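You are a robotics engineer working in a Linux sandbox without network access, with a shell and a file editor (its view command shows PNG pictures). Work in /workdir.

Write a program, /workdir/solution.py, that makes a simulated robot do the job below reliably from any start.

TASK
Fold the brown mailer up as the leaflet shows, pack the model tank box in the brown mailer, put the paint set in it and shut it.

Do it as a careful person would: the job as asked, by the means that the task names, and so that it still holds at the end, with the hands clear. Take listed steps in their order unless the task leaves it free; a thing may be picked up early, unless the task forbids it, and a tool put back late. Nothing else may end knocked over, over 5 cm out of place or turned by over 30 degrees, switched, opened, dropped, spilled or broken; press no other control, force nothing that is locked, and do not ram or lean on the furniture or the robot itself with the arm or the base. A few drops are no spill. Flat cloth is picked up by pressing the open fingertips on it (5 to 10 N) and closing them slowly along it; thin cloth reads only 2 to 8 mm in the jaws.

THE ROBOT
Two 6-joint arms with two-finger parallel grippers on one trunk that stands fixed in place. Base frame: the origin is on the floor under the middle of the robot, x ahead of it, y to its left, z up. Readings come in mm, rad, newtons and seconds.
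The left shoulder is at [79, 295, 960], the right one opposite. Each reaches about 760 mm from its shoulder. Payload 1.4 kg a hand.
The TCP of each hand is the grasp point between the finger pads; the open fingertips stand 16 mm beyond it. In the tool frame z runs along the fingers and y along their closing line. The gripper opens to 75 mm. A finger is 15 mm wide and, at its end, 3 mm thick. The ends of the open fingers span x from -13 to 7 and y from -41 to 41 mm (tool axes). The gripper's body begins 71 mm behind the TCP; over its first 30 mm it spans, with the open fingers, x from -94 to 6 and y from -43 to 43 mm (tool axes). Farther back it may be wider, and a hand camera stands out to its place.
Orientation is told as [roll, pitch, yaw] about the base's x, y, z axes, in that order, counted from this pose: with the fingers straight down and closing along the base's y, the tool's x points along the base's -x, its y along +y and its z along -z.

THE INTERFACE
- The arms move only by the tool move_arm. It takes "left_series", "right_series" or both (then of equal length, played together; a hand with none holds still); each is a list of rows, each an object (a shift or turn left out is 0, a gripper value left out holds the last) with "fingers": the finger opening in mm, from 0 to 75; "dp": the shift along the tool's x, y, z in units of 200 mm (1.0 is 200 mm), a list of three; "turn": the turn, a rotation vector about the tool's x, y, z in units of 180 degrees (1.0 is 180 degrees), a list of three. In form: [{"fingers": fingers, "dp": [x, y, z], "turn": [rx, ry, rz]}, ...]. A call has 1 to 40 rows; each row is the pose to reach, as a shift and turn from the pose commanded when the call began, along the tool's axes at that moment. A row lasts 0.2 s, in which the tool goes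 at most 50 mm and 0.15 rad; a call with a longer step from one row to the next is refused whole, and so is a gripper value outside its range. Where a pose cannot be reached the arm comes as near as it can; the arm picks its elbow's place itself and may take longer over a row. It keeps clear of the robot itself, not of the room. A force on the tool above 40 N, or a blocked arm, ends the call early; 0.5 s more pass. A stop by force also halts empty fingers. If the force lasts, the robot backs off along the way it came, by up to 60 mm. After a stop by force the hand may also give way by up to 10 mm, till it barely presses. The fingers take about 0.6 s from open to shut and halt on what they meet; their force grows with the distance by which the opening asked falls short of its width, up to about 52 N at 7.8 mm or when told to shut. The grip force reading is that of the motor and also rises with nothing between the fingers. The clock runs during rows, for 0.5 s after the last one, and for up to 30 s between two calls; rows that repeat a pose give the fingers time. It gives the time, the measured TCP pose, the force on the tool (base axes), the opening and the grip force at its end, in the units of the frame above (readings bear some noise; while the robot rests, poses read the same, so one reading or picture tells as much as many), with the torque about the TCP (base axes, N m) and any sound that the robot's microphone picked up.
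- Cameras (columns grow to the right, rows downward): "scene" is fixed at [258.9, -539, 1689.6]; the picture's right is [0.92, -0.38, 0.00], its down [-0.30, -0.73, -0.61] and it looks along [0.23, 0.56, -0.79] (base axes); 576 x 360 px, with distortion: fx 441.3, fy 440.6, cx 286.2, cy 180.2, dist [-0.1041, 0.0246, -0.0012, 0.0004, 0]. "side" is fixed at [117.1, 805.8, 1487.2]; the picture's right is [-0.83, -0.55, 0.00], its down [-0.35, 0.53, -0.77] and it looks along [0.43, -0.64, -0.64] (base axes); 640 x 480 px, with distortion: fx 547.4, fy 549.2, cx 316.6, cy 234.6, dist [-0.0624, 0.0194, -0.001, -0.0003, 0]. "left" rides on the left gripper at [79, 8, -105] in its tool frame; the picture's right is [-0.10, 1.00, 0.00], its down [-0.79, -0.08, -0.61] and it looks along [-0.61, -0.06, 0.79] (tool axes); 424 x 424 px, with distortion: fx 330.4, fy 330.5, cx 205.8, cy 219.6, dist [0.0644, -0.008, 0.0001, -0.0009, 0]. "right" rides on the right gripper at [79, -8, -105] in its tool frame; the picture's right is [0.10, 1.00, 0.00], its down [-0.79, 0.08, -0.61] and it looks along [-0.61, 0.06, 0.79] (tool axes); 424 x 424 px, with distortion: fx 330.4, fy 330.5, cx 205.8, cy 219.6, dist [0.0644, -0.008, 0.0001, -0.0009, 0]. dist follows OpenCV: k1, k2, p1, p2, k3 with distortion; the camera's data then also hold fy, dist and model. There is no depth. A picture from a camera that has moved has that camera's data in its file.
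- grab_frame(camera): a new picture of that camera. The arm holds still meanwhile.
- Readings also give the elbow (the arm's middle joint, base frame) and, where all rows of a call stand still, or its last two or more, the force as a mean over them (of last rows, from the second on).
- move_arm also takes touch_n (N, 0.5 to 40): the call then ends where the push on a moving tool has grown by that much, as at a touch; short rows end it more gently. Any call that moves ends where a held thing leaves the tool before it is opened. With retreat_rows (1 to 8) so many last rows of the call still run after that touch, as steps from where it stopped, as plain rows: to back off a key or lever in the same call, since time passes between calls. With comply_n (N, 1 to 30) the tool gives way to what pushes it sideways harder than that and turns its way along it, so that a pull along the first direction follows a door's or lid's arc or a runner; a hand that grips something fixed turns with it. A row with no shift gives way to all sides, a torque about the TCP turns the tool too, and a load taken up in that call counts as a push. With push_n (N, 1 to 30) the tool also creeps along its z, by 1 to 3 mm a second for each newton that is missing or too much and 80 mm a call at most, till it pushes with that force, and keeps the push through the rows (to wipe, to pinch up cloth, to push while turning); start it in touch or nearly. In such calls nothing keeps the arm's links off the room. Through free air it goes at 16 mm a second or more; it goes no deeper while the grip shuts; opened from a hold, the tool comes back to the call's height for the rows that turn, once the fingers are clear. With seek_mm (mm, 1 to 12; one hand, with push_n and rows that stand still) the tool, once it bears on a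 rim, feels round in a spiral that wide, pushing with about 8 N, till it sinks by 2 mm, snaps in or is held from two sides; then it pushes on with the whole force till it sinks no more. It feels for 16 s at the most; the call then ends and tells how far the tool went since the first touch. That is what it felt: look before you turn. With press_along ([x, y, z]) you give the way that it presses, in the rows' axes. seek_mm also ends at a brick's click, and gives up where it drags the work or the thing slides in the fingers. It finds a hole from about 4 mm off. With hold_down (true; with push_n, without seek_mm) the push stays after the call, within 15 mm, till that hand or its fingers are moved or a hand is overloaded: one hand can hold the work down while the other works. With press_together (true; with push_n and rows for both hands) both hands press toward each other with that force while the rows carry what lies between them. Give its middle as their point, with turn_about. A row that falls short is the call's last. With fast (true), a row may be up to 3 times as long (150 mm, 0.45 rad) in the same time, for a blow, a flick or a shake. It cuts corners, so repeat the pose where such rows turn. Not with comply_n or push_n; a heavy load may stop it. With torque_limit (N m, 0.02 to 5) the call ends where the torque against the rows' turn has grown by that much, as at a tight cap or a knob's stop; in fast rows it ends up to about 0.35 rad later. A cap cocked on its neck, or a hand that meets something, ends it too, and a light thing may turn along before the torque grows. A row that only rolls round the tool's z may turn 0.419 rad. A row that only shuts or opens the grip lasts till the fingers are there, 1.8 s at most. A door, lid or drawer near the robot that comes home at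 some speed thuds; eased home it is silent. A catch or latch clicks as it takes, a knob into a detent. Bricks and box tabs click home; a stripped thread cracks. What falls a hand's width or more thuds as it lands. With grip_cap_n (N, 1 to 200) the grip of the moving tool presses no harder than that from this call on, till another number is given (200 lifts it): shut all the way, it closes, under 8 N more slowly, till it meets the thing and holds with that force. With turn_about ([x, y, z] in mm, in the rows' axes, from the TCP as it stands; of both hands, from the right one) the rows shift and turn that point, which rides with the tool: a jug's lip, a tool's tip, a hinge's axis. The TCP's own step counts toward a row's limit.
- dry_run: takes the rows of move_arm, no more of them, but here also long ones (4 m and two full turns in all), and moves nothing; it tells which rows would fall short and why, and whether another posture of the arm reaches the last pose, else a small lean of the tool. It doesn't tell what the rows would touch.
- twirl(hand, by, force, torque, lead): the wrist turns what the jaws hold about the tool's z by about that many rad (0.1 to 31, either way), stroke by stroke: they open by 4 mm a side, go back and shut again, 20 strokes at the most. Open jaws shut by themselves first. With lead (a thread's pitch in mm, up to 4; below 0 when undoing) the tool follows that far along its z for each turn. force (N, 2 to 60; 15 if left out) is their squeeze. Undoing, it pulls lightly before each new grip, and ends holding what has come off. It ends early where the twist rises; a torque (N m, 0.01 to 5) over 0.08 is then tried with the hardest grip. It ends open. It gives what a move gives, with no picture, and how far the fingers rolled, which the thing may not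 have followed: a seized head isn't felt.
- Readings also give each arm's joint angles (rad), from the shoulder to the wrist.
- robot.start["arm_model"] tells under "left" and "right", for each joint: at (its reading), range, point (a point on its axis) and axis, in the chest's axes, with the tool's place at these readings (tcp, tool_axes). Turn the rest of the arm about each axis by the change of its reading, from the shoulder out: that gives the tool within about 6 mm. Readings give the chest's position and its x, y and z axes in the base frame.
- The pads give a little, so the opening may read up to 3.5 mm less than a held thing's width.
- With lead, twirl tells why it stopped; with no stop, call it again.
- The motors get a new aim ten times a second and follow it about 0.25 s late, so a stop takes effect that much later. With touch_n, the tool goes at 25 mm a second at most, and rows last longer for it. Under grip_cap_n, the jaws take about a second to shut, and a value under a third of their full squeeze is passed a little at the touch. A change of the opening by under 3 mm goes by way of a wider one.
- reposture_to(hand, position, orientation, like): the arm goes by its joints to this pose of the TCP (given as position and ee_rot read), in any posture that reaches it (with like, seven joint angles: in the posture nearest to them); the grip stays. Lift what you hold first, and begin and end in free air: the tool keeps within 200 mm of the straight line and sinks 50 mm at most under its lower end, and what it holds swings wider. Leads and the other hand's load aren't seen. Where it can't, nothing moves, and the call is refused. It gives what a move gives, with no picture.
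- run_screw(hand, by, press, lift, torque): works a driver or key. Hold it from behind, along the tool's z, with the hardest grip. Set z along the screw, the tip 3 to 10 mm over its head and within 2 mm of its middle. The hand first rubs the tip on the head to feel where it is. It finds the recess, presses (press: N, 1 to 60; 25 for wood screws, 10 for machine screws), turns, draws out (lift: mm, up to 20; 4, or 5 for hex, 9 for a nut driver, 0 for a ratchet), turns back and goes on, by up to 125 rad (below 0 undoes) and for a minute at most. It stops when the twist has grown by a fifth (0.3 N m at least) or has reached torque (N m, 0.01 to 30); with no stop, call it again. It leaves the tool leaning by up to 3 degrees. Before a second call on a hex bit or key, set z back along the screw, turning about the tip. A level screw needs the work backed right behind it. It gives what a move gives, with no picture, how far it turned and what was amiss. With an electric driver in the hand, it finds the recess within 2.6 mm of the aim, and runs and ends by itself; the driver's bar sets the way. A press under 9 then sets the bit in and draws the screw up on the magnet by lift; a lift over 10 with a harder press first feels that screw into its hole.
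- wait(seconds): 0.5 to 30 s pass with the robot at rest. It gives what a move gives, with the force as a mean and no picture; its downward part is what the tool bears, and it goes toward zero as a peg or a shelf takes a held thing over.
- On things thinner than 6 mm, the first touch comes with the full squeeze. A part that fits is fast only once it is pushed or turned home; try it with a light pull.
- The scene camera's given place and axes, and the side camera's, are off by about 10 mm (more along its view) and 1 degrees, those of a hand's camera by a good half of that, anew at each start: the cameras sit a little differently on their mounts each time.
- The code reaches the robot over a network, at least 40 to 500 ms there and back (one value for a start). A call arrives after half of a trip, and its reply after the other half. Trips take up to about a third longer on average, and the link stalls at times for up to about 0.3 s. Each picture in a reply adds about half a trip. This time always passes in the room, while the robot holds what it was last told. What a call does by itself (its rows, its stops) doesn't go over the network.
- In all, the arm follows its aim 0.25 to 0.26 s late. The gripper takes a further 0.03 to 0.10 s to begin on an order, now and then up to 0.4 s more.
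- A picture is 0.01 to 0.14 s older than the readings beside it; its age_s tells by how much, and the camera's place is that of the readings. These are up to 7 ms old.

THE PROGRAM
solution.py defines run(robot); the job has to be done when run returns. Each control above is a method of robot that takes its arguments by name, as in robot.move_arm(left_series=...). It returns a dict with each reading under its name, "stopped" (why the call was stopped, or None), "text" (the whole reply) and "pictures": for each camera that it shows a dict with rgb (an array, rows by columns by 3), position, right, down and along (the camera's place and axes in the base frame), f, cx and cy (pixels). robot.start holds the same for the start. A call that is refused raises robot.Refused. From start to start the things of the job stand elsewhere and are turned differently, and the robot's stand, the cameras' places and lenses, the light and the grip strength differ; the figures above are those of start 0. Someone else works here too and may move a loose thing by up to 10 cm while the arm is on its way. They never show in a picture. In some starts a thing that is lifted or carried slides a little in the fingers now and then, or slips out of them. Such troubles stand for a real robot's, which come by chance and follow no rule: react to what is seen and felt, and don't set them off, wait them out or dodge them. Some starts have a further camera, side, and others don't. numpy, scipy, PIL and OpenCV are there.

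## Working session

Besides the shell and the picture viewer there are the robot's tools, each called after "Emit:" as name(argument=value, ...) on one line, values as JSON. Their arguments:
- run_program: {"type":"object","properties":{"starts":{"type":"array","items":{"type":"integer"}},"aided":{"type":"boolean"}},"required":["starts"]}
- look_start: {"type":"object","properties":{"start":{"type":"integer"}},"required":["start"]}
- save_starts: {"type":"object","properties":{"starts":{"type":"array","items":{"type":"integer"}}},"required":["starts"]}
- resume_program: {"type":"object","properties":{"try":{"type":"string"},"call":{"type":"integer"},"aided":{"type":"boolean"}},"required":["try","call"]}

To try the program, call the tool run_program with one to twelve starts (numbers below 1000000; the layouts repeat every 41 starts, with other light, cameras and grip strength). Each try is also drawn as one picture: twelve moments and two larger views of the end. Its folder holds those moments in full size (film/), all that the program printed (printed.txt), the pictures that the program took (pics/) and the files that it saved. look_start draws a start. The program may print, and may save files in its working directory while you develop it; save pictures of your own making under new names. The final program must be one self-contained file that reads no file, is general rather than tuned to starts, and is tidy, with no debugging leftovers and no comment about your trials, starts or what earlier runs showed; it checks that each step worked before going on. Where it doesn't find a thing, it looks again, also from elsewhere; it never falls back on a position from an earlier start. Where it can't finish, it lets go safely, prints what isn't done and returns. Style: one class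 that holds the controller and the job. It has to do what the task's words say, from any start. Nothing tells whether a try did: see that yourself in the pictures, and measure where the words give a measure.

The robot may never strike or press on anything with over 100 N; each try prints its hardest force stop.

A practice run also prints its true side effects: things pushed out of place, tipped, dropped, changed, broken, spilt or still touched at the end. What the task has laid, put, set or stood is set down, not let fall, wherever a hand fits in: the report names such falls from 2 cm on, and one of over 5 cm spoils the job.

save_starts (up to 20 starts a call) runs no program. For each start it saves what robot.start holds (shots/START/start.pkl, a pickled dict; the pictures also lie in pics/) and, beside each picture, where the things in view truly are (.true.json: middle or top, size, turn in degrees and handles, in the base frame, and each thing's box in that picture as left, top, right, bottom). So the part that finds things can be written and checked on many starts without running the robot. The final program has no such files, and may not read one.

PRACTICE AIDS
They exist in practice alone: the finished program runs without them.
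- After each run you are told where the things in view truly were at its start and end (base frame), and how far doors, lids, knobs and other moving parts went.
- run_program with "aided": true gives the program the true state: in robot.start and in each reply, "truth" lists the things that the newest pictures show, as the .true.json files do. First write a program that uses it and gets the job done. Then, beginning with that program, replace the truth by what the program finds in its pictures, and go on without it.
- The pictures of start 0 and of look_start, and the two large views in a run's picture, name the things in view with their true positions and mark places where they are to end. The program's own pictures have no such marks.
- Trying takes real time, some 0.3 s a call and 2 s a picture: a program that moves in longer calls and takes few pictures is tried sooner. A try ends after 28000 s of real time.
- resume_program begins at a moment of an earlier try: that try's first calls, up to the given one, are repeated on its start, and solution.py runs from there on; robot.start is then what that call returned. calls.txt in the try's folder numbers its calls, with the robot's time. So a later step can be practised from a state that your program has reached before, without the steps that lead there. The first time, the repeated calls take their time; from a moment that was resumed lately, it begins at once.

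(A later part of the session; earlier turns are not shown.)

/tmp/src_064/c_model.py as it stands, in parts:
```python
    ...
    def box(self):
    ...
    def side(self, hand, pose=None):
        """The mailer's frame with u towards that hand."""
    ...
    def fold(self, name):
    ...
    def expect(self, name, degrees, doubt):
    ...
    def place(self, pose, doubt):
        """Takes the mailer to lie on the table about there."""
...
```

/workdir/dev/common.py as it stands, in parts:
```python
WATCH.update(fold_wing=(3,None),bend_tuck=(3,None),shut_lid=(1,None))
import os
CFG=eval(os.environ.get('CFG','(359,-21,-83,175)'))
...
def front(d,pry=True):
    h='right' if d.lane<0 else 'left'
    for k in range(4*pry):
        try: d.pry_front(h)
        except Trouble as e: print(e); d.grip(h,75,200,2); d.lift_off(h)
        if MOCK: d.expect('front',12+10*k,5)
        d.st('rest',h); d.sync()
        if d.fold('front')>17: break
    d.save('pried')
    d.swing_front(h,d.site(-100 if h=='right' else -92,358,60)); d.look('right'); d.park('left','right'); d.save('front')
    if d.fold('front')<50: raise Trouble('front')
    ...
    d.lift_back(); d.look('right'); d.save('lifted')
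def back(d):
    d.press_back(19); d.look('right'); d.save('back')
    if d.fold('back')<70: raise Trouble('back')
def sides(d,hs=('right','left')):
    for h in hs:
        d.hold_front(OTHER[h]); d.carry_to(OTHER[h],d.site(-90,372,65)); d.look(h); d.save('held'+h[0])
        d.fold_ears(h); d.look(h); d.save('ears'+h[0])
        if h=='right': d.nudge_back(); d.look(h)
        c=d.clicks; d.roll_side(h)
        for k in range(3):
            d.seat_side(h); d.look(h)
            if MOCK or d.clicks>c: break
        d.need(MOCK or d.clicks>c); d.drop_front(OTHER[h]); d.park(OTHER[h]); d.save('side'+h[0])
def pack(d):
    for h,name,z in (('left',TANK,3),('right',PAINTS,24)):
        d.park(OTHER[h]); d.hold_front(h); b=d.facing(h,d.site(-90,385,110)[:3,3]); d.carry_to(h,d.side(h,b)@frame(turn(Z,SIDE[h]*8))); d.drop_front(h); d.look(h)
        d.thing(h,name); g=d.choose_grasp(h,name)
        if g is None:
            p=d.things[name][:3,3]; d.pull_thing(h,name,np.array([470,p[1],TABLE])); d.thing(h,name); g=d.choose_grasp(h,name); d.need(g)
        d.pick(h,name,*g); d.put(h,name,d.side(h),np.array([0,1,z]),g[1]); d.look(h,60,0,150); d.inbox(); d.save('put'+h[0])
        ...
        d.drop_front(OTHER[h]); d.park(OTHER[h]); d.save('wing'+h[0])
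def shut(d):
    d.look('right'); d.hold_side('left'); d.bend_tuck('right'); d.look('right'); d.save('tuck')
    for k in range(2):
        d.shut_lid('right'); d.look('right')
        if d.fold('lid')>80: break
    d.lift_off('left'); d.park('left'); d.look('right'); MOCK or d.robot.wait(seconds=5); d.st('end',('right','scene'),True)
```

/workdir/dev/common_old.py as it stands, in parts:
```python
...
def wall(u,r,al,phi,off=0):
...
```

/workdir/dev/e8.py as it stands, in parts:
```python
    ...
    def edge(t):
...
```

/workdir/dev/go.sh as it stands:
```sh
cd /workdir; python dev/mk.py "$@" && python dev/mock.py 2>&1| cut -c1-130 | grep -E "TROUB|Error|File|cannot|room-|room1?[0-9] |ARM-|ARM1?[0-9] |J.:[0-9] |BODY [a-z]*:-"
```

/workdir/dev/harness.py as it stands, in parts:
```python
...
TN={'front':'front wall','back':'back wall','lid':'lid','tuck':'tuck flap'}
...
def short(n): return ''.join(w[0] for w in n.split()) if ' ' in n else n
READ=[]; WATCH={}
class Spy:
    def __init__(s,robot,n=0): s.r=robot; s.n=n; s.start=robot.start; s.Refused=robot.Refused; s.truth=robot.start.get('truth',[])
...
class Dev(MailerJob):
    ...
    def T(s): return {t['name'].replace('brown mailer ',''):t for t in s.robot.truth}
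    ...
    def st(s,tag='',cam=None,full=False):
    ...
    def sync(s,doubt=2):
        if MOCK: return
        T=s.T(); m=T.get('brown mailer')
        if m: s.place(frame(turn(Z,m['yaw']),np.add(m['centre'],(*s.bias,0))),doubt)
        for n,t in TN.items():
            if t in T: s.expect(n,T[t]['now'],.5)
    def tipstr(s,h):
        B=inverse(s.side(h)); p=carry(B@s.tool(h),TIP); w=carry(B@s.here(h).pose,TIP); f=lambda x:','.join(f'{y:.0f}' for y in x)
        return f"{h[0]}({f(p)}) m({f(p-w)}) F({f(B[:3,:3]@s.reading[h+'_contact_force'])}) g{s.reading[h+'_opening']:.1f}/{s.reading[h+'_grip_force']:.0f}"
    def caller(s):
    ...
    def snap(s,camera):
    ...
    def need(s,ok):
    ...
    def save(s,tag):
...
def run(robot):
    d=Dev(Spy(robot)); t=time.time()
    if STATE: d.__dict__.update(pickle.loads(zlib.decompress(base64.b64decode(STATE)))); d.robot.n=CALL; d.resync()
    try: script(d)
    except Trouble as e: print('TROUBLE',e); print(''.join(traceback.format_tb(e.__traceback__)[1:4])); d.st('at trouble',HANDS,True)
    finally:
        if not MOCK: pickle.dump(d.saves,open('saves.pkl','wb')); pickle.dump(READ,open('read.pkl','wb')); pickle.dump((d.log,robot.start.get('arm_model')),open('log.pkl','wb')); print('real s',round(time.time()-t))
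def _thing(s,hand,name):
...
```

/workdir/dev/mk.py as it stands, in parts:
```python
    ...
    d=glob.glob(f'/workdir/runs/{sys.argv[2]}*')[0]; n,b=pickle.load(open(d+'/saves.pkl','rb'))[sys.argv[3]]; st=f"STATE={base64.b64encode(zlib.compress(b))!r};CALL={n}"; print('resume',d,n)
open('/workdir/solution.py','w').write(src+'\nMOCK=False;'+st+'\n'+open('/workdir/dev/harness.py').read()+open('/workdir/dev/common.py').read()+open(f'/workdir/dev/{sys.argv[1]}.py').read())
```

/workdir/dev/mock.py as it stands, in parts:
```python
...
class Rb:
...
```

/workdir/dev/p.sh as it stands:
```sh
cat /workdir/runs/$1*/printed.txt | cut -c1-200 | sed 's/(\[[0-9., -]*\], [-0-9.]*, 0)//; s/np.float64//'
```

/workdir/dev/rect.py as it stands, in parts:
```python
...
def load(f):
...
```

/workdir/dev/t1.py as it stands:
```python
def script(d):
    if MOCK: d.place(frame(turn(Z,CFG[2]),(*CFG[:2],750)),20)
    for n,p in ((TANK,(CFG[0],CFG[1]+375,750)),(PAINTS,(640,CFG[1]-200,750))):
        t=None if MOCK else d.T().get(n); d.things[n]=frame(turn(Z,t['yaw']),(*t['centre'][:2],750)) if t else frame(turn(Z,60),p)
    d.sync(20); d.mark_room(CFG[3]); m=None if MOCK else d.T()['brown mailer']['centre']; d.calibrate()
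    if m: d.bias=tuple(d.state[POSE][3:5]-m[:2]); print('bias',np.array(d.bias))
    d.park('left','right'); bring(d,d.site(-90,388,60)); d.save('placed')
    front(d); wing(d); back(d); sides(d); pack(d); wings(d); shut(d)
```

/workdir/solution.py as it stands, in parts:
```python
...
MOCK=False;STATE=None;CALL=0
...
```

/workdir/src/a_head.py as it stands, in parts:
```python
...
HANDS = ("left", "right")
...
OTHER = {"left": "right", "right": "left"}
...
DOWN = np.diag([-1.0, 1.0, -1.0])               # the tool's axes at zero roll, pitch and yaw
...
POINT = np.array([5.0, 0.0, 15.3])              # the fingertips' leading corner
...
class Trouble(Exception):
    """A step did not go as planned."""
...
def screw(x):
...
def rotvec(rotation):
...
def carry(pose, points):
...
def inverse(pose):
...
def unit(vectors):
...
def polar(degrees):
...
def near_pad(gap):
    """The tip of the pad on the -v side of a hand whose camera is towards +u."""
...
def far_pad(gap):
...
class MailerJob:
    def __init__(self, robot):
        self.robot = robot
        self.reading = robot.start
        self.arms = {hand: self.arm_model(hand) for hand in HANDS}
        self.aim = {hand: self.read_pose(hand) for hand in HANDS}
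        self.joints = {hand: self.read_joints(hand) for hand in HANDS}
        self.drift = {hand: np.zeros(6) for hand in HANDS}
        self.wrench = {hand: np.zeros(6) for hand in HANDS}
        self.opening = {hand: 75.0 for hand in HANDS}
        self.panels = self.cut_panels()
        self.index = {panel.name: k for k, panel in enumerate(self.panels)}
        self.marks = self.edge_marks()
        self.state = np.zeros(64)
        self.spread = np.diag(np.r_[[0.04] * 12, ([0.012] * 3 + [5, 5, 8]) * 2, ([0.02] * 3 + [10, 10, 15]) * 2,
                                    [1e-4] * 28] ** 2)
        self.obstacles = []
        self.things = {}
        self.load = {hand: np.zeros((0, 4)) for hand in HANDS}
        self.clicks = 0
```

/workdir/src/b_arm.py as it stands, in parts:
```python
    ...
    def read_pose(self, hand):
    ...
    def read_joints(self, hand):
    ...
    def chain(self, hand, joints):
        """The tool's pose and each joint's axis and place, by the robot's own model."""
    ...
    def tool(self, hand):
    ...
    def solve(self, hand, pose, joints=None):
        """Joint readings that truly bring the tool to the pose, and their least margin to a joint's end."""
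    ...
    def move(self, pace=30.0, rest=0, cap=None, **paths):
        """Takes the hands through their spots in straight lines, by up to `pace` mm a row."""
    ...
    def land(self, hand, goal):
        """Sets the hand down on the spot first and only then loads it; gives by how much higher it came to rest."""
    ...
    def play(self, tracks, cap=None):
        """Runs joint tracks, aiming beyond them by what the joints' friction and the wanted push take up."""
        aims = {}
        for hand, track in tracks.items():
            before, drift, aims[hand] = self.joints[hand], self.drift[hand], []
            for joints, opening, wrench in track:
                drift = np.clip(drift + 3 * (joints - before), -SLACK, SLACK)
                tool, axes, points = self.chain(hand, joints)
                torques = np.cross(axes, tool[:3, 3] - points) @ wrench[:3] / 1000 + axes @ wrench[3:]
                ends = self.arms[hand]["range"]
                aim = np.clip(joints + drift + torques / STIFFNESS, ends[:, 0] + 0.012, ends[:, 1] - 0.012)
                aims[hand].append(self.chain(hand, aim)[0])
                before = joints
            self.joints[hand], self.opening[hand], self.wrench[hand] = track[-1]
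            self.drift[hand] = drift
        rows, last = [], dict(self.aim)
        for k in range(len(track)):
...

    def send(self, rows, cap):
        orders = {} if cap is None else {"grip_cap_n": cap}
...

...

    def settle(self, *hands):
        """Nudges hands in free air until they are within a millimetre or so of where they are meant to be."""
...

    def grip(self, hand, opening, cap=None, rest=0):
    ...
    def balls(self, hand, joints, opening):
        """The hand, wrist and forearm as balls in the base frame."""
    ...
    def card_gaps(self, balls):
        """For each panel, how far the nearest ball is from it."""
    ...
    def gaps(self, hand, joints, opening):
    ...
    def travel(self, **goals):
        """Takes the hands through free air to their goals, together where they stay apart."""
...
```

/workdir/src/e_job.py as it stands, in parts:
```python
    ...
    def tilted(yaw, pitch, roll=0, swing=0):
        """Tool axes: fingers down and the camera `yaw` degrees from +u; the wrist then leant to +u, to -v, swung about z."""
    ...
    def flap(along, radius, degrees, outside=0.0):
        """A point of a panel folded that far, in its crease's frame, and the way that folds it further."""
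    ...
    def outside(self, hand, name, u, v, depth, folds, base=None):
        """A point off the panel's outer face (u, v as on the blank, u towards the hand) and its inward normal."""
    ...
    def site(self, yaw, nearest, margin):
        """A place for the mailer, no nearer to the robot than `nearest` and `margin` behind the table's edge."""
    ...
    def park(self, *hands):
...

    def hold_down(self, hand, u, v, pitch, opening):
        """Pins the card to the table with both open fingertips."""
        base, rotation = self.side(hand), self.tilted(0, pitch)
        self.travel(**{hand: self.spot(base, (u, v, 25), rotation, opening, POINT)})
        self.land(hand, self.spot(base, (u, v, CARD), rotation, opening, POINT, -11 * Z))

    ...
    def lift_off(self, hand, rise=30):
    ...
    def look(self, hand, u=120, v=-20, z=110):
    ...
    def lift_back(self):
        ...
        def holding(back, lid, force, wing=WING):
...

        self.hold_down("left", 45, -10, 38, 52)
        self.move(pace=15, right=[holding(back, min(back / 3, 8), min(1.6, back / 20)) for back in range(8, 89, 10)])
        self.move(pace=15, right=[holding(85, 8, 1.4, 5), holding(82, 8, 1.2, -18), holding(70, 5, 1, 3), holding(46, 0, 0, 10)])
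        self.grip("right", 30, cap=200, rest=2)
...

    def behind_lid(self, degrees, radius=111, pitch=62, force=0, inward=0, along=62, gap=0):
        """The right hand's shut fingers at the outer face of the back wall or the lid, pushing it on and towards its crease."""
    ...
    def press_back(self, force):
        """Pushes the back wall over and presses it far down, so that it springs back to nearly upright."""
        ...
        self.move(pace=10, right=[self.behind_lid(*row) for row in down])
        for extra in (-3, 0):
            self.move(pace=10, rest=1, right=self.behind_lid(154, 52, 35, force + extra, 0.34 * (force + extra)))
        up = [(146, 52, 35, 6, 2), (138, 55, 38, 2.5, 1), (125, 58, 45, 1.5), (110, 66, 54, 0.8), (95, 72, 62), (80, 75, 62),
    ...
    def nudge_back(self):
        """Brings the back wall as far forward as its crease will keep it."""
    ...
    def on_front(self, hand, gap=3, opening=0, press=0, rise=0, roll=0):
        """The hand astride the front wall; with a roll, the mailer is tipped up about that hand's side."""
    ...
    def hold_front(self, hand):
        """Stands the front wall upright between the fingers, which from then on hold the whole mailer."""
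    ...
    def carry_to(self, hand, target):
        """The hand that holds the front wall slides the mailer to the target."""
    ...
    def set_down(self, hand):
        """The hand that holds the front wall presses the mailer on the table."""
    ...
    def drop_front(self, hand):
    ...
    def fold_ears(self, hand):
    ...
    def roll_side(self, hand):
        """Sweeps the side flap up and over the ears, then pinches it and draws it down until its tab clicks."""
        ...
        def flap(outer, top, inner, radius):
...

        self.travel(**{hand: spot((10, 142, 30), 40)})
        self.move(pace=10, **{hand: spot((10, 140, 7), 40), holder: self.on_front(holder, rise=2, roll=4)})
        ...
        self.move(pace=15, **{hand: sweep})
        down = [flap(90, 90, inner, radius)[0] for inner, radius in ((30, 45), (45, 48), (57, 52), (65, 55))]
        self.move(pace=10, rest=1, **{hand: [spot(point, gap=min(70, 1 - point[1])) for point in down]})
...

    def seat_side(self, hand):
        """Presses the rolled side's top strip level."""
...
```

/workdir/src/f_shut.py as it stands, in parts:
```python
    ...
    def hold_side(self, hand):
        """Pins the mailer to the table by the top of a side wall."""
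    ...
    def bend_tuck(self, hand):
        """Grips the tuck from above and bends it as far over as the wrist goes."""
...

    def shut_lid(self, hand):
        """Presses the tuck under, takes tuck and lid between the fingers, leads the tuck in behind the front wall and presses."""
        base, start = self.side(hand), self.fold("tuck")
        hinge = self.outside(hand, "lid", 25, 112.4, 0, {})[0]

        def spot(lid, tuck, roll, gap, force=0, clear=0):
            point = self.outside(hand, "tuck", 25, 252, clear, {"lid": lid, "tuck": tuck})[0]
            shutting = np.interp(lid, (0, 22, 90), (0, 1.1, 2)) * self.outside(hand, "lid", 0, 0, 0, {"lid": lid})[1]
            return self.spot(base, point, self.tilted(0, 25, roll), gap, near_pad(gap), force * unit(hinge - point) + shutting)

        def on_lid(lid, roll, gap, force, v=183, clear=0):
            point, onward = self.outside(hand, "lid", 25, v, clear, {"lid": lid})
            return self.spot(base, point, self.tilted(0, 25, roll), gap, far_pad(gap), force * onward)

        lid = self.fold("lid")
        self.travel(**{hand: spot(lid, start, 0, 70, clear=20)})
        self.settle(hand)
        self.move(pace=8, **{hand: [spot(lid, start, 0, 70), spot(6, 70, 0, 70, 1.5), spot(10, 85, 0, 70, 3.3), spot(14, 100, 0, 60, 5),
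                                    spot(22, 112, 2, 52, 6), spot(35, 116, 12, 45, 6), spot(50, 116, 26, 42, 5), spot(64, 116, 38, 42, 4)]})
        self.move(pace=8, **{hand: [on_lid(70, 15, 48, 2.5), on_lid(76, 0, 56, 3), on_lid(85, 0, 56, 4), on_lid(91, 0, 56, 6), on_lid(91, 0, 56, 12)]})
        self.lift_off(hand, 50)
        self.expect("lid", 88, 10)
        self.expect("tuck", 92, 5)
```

```bash
cd /workdir; python - <<'E'
import re
def sub(f,a,b):
    s=open(f).read(); assert s.count(a)==1,(f,a,s.count(a)); open(f,'w').write(s.replace(a,b))
def cut(f,a,b,new):
    s=open(f).read(); i=s.index(a); j=s.index(b,i) if b else len(s); open(f,'w').write(s[:i]+new+s[j:])
cut('src/b_arm.py','    def send(self','    def settle(', '''    def send(self, rows, cap, tries=4):
        orders = {} if cap is None else {"grip_cap_n": cap}
        for hand in rows[0]:
            steps = [(inverse(self.aim[hand]) @ row[hand][0], row[hand][1]) for row in rows]
            orders[hand + "_series"] = [{"fingers": float(opening), "dp": (step[:3, 3] / 200).tolist(),
                                         "turn": (rotvec(step[:3, :3]) / np.pi).tolist()} for step, opening in steps]
        self.reading = self.robot.move_arm(**orders)
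        cause, text = self.reading["stopped"], self.reading["text"]
        self.clicks += "click" in (self.reading.get("heard") or "")
        done = int(re.search(r"row (\\d+)", cause + " row 1")[1]) if cause else len(rows)
        self.aim.update({hand: pose for hand, (pose, _) in rows[done - 1].items()})
        self.unsure.update(hand for hand in rows[0] if cause or f"{hand} hand out of reach" in text)
        short = [float(mm) + 100 * float(rad) for mm, rad in re.findall(r"short by ([\\d.]+) mm and ([\\d.]+) rad", text)]
        if not cause and max(short, default=0) < 15:
            return
        for hand in [hand for hand in HANDS if f"{hand} hand" in (cause or "")] or rows[0]:
            self.aim[hand] = self.read_pose(hand)
        if cause and "left the tool" in cause and tries:
            return self.play_rows(rows[done - 1:], cap, tries - 1)
        for hand in rows[0]:
            self.joints[hand], self.drift[hand], self.wrench[hand] = self.read_joints(hand), np.zeros(6), np.zeros(6)
        raise Trouble(f"a move was cut short: {cause or 'a pose was out of reach'}")

    def anchor(self, hand):
        """After a stop the robot's aim is not known exactly; gives it anew, absolutely, once the hand is in free air."""
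        aim, off = self.aim[hand], self.chain(hand, self.joints[hand])[0][:3, 3] - self.read_pose(hand)[:3, 3]
        if hand in self.unsure or np.linalg.norm(off) > 7:
            angles = Rotation.from_matrix(aim[:3, :3] @ DOWN).as_euler("xyz")
            try:
                self.reading = self.robot.reposture_to(hand=hand, position=aim[:3, 3].tolist(), orientation=angles.tolist(),
                                                       like=self.reading[hand + "_joint angles"])
                self.unsure.discard(hand)
            except self.robot.Refused:
                pass

''')
cut('src/b_arm.py','        rows, last = [], dict(self.aim)','    def send(self','''        self.play_rows([{hand: (aims[hand][k], tracks[hand][k][1]) for hand in tracks} for k in range(len(track))], cap)

    def play_rows(self, aims, cap, tries=4):
        """Cuts the way through the aims (pose and opening for each hand) into rows and calls of the allowed length."""
        rows, last = [], self.aim
        for aim in aims:
            steps = {hand: inverse(last[hand]) @ pose for hand, (pose, _) in aim.items()}
            steps = {hand: np.r_[rotvec(step[:3, :3]), step[:3, 3]] for hand, step in steps.items()}
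            count = int(max(max(np.linalg.norm(s[:3]) / 0.148, np.linalg.norm(s[3:]) / 49.5) for s in steps.values())) + 1
            rows += [{hand: (last[hand] @ screw(steps[hand] * n / count), aim[hand][1]) for hand in aim}
                     for n in range(1, count + 1)]
            last = {hand: pose for hand, (pose, _) in aim.items()}
        for first in range(0, len(rows), 40):
            self.send(rows[first:first + 40], cap, tries)

''')
sub('src/a_head.py','        self.clicks = 0\n','        self.clicks = 0\n        self.unsure = set()\n')
sub('src/e_job.py','''    def hold_down(self, hand, u, v, pitch, opening):''','''    def hold_down(self, hand, u, v, pitch, opening, swing=0):''')
sub('src/e_job.py','''self.side(hand), self.tilted(0, pitch)
        self.travel(**{hand: self.spot(base, (u, v, 25)''','''self.side(hand), self.tilted(0, pitch, 0, swing)
        self.travel(**{hand: self.spot(base, (u, v, 25)''')
sub('src/e_job.py','self.hold_down("left", 45, -10, 38, 52)','self.hold_down("left", 55, -4, 39, 52, -13)')
sub('src/e_job.py','holding(46, 0, 0, 10)','holding(46, 0, 0, 16)')
sub('src/e_job.py','''        for extra in (-3, 0):
''','''        for extra in (-6, -3, 0):
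''')
sub('src/e_job.py','self.behind_lid(154, 52, 35, force + extra, 0.34 * (force + extra))','self.behind_lid(154, 51, 35, force + extra, 0.34 * (force + extra))')
cut('src/e_job.py','        self.travel(**{hand: spot((10, 142, 30), 40)})','        down = [flap(90','''        def curled(outer, gap=0, shift=(0, 0, 0)):
            point, onward = self.flap(10, 46, outer, 1.5 + gap)
            return self.spot(crease, point + shift, self.tilted(0, 25, -33), 70, (2, -35, 15.3), (gap == 0) * 1.5 * onward)

        start = self.fold(hand + " outer")
        if start > 30:
            self.travel(**{hand: curled(start, 10, (0, 25, 38))})
            self.move(pace=12, **{hand: [curled(start, 10)] + [curled(outer) for outer in np.linspace(start, 89, 4)]})
        else:
            self.travel(**{hand: spot((10, 142, 30), 40)})
            self.move(pace=10, **{hand: spot((10, 140, 7), 40), holder: self.on_front(holder, rise=2, roll=4)})
            self.settle(hand)
            self.move(pace=8, **{hand: spot((10, 116, 7), 40)})
            self.set_down(holder)
            self.place(self.tool(holder) @ held, 3)
            crease, sweep = self.crease(hand + " outer", -U), []
            for folds in ((15, 6, 6), (40, 10, 10), (65, 14, 14), (86, 20, 20), (88, 40, 38), (88, 55, 45)):
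                point, onward = flap(*folds, 42)
                if sum(folds) < 53:
                    point = flap(*folds, 60)[0] - 20 * np.r_[0, polar(53)]
                sweep.append(spot(point, np.clip(sum(folds) - 30, 40, 90), 70 * (sum(folds) > 160), push=0.7 * onward))
            self.move(pace=15, **{hand: sweep})
''')
cut('src/e_job.py','    def seat_side',None,'''    def seat_side(self, hand, pitch):
        """Presses the rolled side's top strip level, with the fingers' flat ends if the hand has room to stand upright."""
        base, rotation, at = self.side(hand), self.tilted(0, pitch), (6 if pitch > 10 else 0, 0, 15.3)
        self.travel(**{hand: self.spot(base, (84, -8, 82), rotation, 24, at)})
        self.settle(hand)
        self.land(hand, self.spot(base, (84, -8, 64), rotation, 24, at, -14 * Z))
        self.lift_off(hand)
''')
cut('src/f_shut.py','    def shut_lid',None,'''    def shut_lid(self, hand):
        """Presses the tuck under, takes tuck and lid between the fingertips and leads the tuck in behind the front wall."""
        base, lid, tuck = self.side(hand), self.fold("lid"), self.fold("tuck")

        def on_tuck(lid, tuck, roll=0, press=0, shut=0, back=91, shift=(0, 0, 0)):
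            folds = {"back": back, "lid": lid, "tuck": tuck}
            point, inward = self.outside(hand, "tuck", 25, 250, 0, folds)
            behind, onward = self.outside(hand, "lid", 25, 200, 0, folds)
            gap = min(62, (point - behind) @ onward / -(np.r_[0, polar(roll)] @ onward)) if tuck > 90 else 62
            push = press * unit(self.outside(hand, "lid", 25, 112.4, 0, folds)[0] - point) + shut * onward
            return self.spot(base, point + shift, self.tilted(0, 25, roll), gap, near_pad(gap), push)

        def on_lid(lid, roll, gap, force):
            point, onward = self.outside(hand, "lid", 25, 175, 0, {"back": 91, "lid": lid})
            return self.spot(base, point, self.tilted(0, 25, roll), gap, far_pad(gap), force * onward)

        now = {"back": self.fold("back")}
        self.travel(**{hand: on_tuck(lid, tuck, shift=(0, 30, 6) if now["back"] + lid + tuck < 160 else (0, 5, 25), **now)})
        self.settle(hand)
        folding = [(6, 65, 0, 0.8, 0.7), (19, 75, 0, 1.8, 1.1), (26, 85, 0, 3, 1.3), (33, 96, 0, 4, 1.6), (40, 108, 4, 3.5, 2),
                   (47, 122, 16, 2.5, 2.3), (56, 122, 26, 2, 2.5), (64, 122, 33, 2, 2.7), (70, 122, 36, 2, 3)]
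        self.move(pace=8, cap=12, rest=1, **{hand: [on_tuck(lid, tuck, **now)]
                                             + [on_tuck(max(row[0], lid + 4), *row[1:]) for row in folding if row[1] > tuck + 4]})
        self.move(pace=8, cap=200, rest=1, **{hand: [on_lid(73, 20, 52, 4), on_lid(79, 0, 62, 6), on_lid(86, 0, 62, 8), on_lid(91, 0, 62, 11)]})
        self.lift_off(hand, 50)
        self.expect("lid", 88, 10)
        self.expect("tuck", 92, 5)

    def press_lid(self, hand):
        """Presses the lid home near its front edge."""
        lid = self.fold("lid")

        def spot(lid, clear=0, force=0):
            point, onward = self.outside(hand, "lid", 10, 196, clear, {"lid": lid})
            return self.spot(self.side(hand), point, self.tilted(0, 20), 0, POINT, force * onward)

        self.travel(**{hand: spot(lid, 20)})
        self.move(pace=8, **{hand: [spot(lid), spot((lid + 92) / 2, 0, 4), spot(93, 0, 6)]})
        self.move(rest=2, **{hand: spot(93, 0, 14)})
        self.lift_off(hand, 50)
''')
cut('dev/common.py','WATCH.update','import os','WATCH.update(shut_lid=(1,None),press_lid=(3,None))\n')
sub('dev/common.py','range(4*pry)','range(6*pry)')
cut('dev/common.py','def back(d)','def pack(d)','''def back(d):
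    for f in (22,24.5,27):
        d.press_back(f); d.look('right'); d.save('back'); print('back',f,round(d.fold('back'),1),round(d.fold('lid'),1))
        if MOCK or d.fold('back')>84: break
    if d.fold('back')<70: raise Trouble('back')
def sides(d,hs=('right','left')):
    for h in hs:
        d.hold_front(OTHER[h]); d.carry_to(OTHER[h],d.site(-90,372,65)); d.look(h); d.save('held'+h[0])
        d.fold_ears(h); d.look(h); d.save('ears'+h[0])
        for k in range(3):
            if h=='right' or k: d.nudge_back() if h=='right' else 0; d.look(h)
            c=d.clicks; d.roll_side(h); d.look(h)
            if MOCK and k==0: d.seat_side(h,25); d.expect(h+' outer',47,1); d.expect(h+' top',37,1); d.expect(h+' inner',66,1); continue
            if d.clicks==c and d.fold(h+' outer')>75: d.seat_side(h,25); d.look(h)
            if MOCK or d.clicks>c: break
        d.need(MOCK or d.clicks>c); d.drop_front(OTHER[h]); d.park(OTHER[h]); d.seat_side(h,3); d.look(h); d.save('side'+h[0])
''')
cut('dev/common.py','def shut(d)',None,'''def shut(d):
    d.look('right'); d.hold_side('left'); d.bend_tuck('right'); d.look('right'); d.save('tuck')
    for k in range(2):
        try: d.shut_lid('right')
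        except Trouble as e: print(e); d.grip('right',75,200,2); d.lift_off('right',60)
        d.look('right'); d.st('after',None,True)
        if MOCK or d.fold('tuck')>84 and d.fold('lid')>50:
            d.press_lid('right'); d.look('right'); d.st('pressed',None,True)
        if d.fold('lid')>80: break
    d.lift_off('left'); d.park('left'); d.look('right'); MOCK or d.robot.wait(seconds=8); d.st('end',('right','scene'),True)
''')
sub('dev/t1.py','pack(d); ','')
sub('dev/harness.py',"""        for n,t in TN.items():
            if t in T: s.expect(n,T[t]['now'],.5)
""","""        for n,t in TN.items():
            if t in T: s.expect(n,T[t]['now'],.5)
        k=next((k for k in('lid','right wing','left wing') if TN[k] in T),None)
        if m and k and 'back wall' not in T and s.fold('back')>20: print('  (back unseen)',{a:b for a,b in T[TN[k]].items() if a not in('box','name')}) if not hasattr(s,'told') else 0; s.told=1; s.snap('scene'); 'back wall' in s.T() and (s.expect('back',s.T()['back wall']['now'],.5),s.st('scene'))
""")
E
sh dev/go.sh t1; python - <<'E'
import pickle
L,_=pickle.load(open('/workdir/runs/066_start53/log.pkl','rb'))
for l in L[-22:-14]: print(l['n'],l['where'][-3:],[t['name'][13:] for t in l['truth'] if 'back w' in t['name']])
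for t in L[-20]['truth'][:5]: print(str(t)[:330])
E
```

```text
land:222 r n4 J5:39    fing ri:-2,ro:-2,rt:-1,tuck:-1 | BODY tuck:-1
land:224 r n3 J5:42    fing ri:-2,ro:-2,rt:-1,tuck:-1 | BODY tuck:-1
leave:229 r n6 J5:36    fing ri:-2,ro:-2,rt:-1,tuck:-1 | BODY tuck:-1
stroke_ear:937 l n4 J6:48 room18   fing lbe:0 
roll_side:974 l n3 J4:33 room10  bodytable24 fing  
roll_side:976 l n3 J4:31 room10  bodytable24 fing li:-0 
wings:1311 l n14 J5:3    fing  
shut_lid:1157 r n30 J5:22 room38   fing tuck:-10,front:3 | BODY tuck:-2
411 ['bend_tuck', 'move', 'st'] ['back wall']
416 ['bend_tuck', 'move', 'st'] ['back wall']
418 ['bend_tuck', 'move', 'st'] ['back wall']
420 ['bend_tuck', 'move', 'st'] ['back wall']
422 ['bend_tuck', 'move', 'st'] ['back wall']
425 ['bend_tuck', 'move', 'st'] ['back wall']
427 ['shut', 'look', 'st'] []
432 ['shut_lid', 'move', 'st'] ['back wall']
{'name': 'brown mailer', 'centre': [378.0, -14.0, 751.0], 'size': [176.0, 103.0, 3.0], 'yaw': -98.0, 'tilt': 0, 'foot_top_z': [750.0, 753.0]}
{'name': 'model tank box', 'centre': [380.0, -14.0, 763.0], 'size': [125.0, 54.0, 21.0], 'yaw': -99.0, 'tilt': 0, 'foot_top_z': [753.0, 774.0]}
{'name': 'brown mailer inside', 'top': [381.0, -15.0, 753.0], 'size': [132.0, 76.0], 'yaw': -98.0}
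{'name': 'paint set', 'centre': [377.0, -14.0, 782.0], 'size': [100.0, 44.0, 17.0], 'yaw': 81.0, 'tilt': 0, 'foot_top_z': [774.0, 791.0]}
{'name': 'brown mailer left wall top', 'centre': [390.0, 70.0, 813.0], 'moves': 'turns', 'axis': [0.99, -0.14, 0.0], 'pivot': [390.0, 74.0, 812.0], 'now': 80.2, 'shut_open': [90.0, 0.0]}
```

```bash
cd /workdir; python - <<'E'
def sub(f,a,b):
    s=open(f).read(); assert s.count(a)==1,(f,a,s.count(a)); open(f,'w').write(s.replace(a,b))
sub('src/e_job.py','self.tilted(0, pitch), (6 if pitch > 10 else 0, 0, 15.3)','self.tilted(0, pitch, 14 * (pitch < 10)), (6 * (pitch > 10), 0, 15.3)')
sub('src/e_job.py','(84, -8, 82), rotation, 24, at','(84, -8, 82), rotation, 0, at')
sub('src/e_job.py','(84, -8, 64), rotation, 24, at','(84, -8, 64), rotation, 0, at')
E
sh dev/go.sh t1; cat > dev/s27.py <<'E'
import pickle,glob,sys,numpy as np
sys.path.insert(0,'dev'); from mock import *
S=pickle.load(open('runs/066_start53/saves.pkl','rb')); D=Dev(Spy(Rb())); D.__dict__.update(pickle.loads(S['tuck'][1])); D.expect('back',82,1)
P=[]
D.move=lambda pace=0,rest=0,cap=0,**p:P.extend(p['right'] if isinstance(p['right'],list) else [p['right']]); D.travel=lambda **p:P.append(p['right']); D.lift_off=lambda *a:0
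D.shut_lid('right')
F=[(-7,56),(-7,56),(6,65),(19,75),(26,85),(33,96),(40,108),(47,122),(56,122),(64,122),(70,122),(73,100),(79,96),(86,92),(91,90)]
for k,(s,(l,t)) in enumerate(zip(P,F)):
    D.expect('back',82 if k<2 else 91,1); D.expect('lid',l,1); D.expect('tuck',t,1); q,m=D.solve('right',s.pose); b=D.balls('right',q,s.opening); g=D.card_gaps(b); B=inverse(D.box())
    print(l,t,'gap %.0f'%s.opening,carry(B@s.pose,near_pad(s.opening)).round(),carry(B@s.pose,far_pad(s.opening)).round(),(B[:3,:3]@s.wrench[:3]).round(1),'m%.2f'%m,[(short(D.panels[i].name),round(g[i])) for i in np.argsort(g)[:4]],D.gaps('right',q,s.opening)[2:].round())
# holder in lift_back
for r in ('53','44','61'):
  S=pickle.load(open(f'runs/066_start{r}/saves.pkl','rb')); D.__dict__.update(pickle.loads(S['lifted'][1])); D.expect('back',88,1); D.expect('lid',8,1)
  s=D.spot(D.side('left'),(55,-4,3),D.tilted(0,39,0,-13),52,POINT); q,m=D.solve('left',s.pose); b=D.balls('left',q,52); g=D.card_gaps(b); print(m,[(short(D.panels[i].name),round(g[i])) for i in np.argsort(g)[:7]],D.gaps('left',q,52))
E
python dev/s27.py
```

```text
stroke_ear:937 l n4 J6:48 room18   fing lbe:0 
roll_side:974 l n3 J4:33 room10  bodytable24 fing  
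roll_side:976 l n3 J4:31 room10  bodytable24 fing li:-0 
wings:1311 l n14 J5:3    fing  
shut_lid:1157 r n30 J5:22 room38   fing tuck:-10,front:3 | BODY tuck:-2
-7 56 gap 62 [ 25.  74. 193.] [ 25. 136. 193.] [0. 0. 0.] m0.25 [('tuck', 10), ('lid', 35), ('rw', 62), ('lw', 102)] [171. 117.]
-7 56 gap 62 [ 25.  44. 187.] [ 25. 106. 187.] [0. 0. 0.] m0.39 [('tuck', 4), ('lid', 34), ('rw', 58), ('lw', 100)] [180. 105.]
6 65 gap 62 [ 25.   3. 174.] [ 25.  65. 174.] [ 0.  -0.4 -0.8] m0.54 [('tuck', -1), ('lid', 28), ('rw', 48), ('lw', 91)] [193. 100.]
19 75 gap 62 [ 25. -22. 154.] [ 25.  40. 154.] [ 0.   0.1 -1.8] m0.66 [('tuck', 0), ('lid', 21), ('rw', 48), ('lw', 83)] [182.  91.]
26 85 gap 62 [ 25. -31. 138.] [ 25.  31. 138.] [ 0.   1.1 -2.6] m0.73 [('tuck', 0), ('lid', 16), ('rw', 47), ('back', 76)] [170.  83.]
33 96 gap 47 [ 25. -35. 122.] [ 25.  12. 122.] [-0.   2.  -3.1] m0.82 [('tuck', 0), ('lid', 0), ('rw', 36), ('front', 60)] [162.  77.]
40 108 gap 48 [ 25. -36. 106.] [ 25.  12. 109.] [ 0.   1.6 -2.8] m0.94 [('lid', 0), ('tuck', 0), ('rw', 37), ('front', 44)] [152.  72.]
47 122 gap 41 [ 25. -32.  92.] [ 25.   7. 103.] [-0.   0.8 -2.5] m1.01 [('tuck', 0), ('lid', 0), ('rw', 32), ('front', 33)] [124.  69.]
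56 122 gap 40 [ 25. -35.  79.] [25.  1. 96.] [ 0.   0.6 -2.4] m0.84 [('tuck', 0), ('lid', 0), ('front', 19), ('rw', 31)] [85. 69.]
64 122 gap 41 [ 25. -37.  67.] [25. -3. 89.] [ 0.   0.9 -2.5] m0.74 [('tuck', 0), ('lid', 0), ('front', 10), ('rw', 32)] [54. 66.]
70 122 gap 42 [ 25. -37.  58.] [25. -3. 82.] [ 0.   1.  -2.7] m0.70 [('tuck', 0), ('lid', 0), ('front', 3), ('rw', 34)] [39. 66.]
73 100 gap 52 [ 25. -58.  63.] [25. -9. 81.] [ 0.  -1.1 -3.8] m0.85 [('lid', 0), ('front', 6), ('tuck', 9), ('rw', 38)] [81. 67.]
79 96 gap 62 [ 25. -73.  75.] [ 25. -11.  75.] [-0.  -1.  -5.9] m1.04 [('lid', 0), ('tuck', 23), ('front', 24), ('rw', 41)] [112.  67.]
86 92 gap 62 [ 25. -74.  67.] [ 25. -12.  67.] [ 0.  -0.4 -8. ] m1.07 [('lid', 0), ('front', 22), ('tuck', 23), ('rw', 44)] [109.  65.]
91 90 gap 62 [ 25. -74.  62.] [ 25. -12.  62.] [  0.    0.4 -11. ] m1.08 [('lid', -1), ('front', 21), ('tuck', 24), ('rw', 44)] [107.  64.]
0.9587285716939933 [('base', -1), ('tuck', 1), ('lid', 3), ('lw', 10), ('front', 17), ('lfe', 17), ('lo', 19)] [  2.2  -0.8  82.9 110. ]
1.045693018989351 [('tuck', -5), ('base', -1), ('lid', 4), ('lw', 10), ('front', 17), ('lfe', 18), ('lo', 19)] [  2.2  -5.5  84.3 109.1]
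0.8643320087743178 [('base', -1), ('lid', 1), ('tuck', 6), ('lw', 10), ('front', 17), ('lfe', 18), ('lo', 19)] [  2.2  -0.8  92.7 109.1]
```

```bash
cd /workdir; cat > dev/s28.py <<'E'
import pickle,glob,sys,numpy as np
sys.path.insert(0,'dev'); from mock import *
D=Dev(Spy(Rb())); out=[]
for u in (55,65,75):
 for v in (-4,-10):
  for sw in (-25,-15,0):
   for p in (39,43):
    res=[]
    for r in ('53','44','61'):
      S=pickle.load(open(f'runs/066_start{r}/saves.pkl','rb')); D.__dict__.update(pickle.loads(S['lifted'][1])); D.expect('back',86,1); D.expect('lid',8,1)
      s=D.spot(D.side('left'),(u,v,3),D.tilted(0,p,0,sw),52,POINT); q,m=D.solve('left',s.pose); b=D.balls('left',q,52); g=D.card_gaps(b); g[[0,D.index['left outer']]]=99
      res.append((g.min(),short(D.panels[g.argmin()].name),round((b[-25:,2]-b[-25:,3]).min()-750)))
    out.append((min(res),u,v,sw,p))
for o in sorted(out,reverse=True)[:14]: print(o)
E
python dev/s28.py | sed 's/np.float64//'
```

```text
(((10.957246204231602), 'lw', 24), 75, -10, 0, 39)
(((10.783684427146117), 'lfe', 24), 75, -10, -15, 39)
(((9.607415580948398), 'tuck', 24), 65, -10, -15, 39)
(((9.22440673899564), 'li', 14), 55, -4, -15, 43)
(((8.892923344708834), 'li', 14), 65, -4, -15, 43)
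(((8.844740800094712), 'lid', 24), 75, -4, 0, 39)
(((8.561432542154307), 'li', 14), 75, -4, -15, 43)
(((8.46762467862402), 'li', 14), 75, -4, 0, 43)
(((8.467155884473186), 'li', 14), 75, -10, 0, 43)
(((8.37804939877055), 'lfe', 14), 75, -4, -25, 43)
(((8.28832446056024), 'lfe', 14), 65, -4, -25, 43)
(((8.191837016024081), 'lw', 14), 65, -4, 0, 43)
(((8.15654219154819), 'lfe', 14), 75, -10, -15, 43)
(((8.142557671721931), 'lid', 24), 65, -4, -25, 39)
```

```bash
cd /workdir; python - <<'E'
def sub(f,a,b):
    s=open(f).read(); assert s.count(a)==1,(f,a,s.count(a)); open(f,'w').write(s.replace(a,b))
sub('src/e_job.py','self.hold_down("left", 55, -4, 39, 52, -13)','self.hold_down("left", 68, -8, 39, 52, -12)')
sub('src/e_job.py','for back in range(8, 89, 10)])','for back in np.linspace(8, 84, 9)])')
sub('src/e_job.py','[holding(85, 8, 1.4, 5), holding(82, 8, 1.2, -18)','[holding(82, 8, 1.4, 5), holding(80, 8, 1.2, -18)')
sub('src/f_shut.py','(56, 122, 26, 2, 2.5), (64, 122, 33, 2, 2.7), (70, 122, 36, 2, 3)]','(57, 122, 26, 2, 2.6), (67, 122, 34, 2, 3)]')
sub('src/f_shut.py','on_lid(73, 20, 52, 4), on_lid(79, 0, 62, 6)','on_lid(71, 12, 47, 4), on_lid(78, 0, 62, 6)')
sub('dev/harness.py','READ=[]; WATCH={}\n','''READ=[]; WATCH={}; LINES=[]
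import builtins
if not MOCK:
    def print(*a): LINES.append(' '.join(map(str,a))); open('log.txt','a').write(LINES[-1]+'\\n')
''')
sub('dev/harness.py',"print('real s',round(time.time()-t))","builtins.print(LINES[-1][:200],'real s',round(time.time()-t))")
E
echo 'cat /workdir/runs/$1*/log.txt | cut -c1-${2:-200} | sed "s/np.float64//g"' > dev/p.sh; sh dev/go.sh t1; cat dev/t1.py | tail -3
```

```text
stroke_ear:937 l n4 J6:48 room18   fing lbe:0 
roll_side:974 l n3 J4:33 room10  bodytable24 fing  
roll_side:976 l n3 J4:31 room10  bodytable24 fing li:-0 
wings:1314 l n14 J5:3    fing  
shut_lid:1157 r n28 J5:22    fing tuck:-10,front:6 | BODY tuck:-2
    if m: d.bias=tuple(d.state[POSE][3:5]-m[:2]); print('bias',np.array(d.bias))
    d.park('left','right'); bring(d,d.site(-90,388,60)); d.save('placed')
    front(d); wing(d); back(d); sides(d); wings(d); shut(d)
```

```bash
cd /workdir; ls runs | tail -4; python -c "import ast;ast.parse(open('solution.py').read());print('ok')"; tail -3 solution.py; cp -r src /tmp/src_067
```

```text
066_start53
066_start56
066_start6
066_start61
ok
    if m: d.bias=tuple(d.state[POSE][3:5]-m[:2]); print('bias',np.array(d.bias))
    d.park('left','right'); bring(d,d.site(-90,388,60)); d.save('placed')
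    front(d); wing(d); back(d); sides(d); wings(d); shut(d)
```

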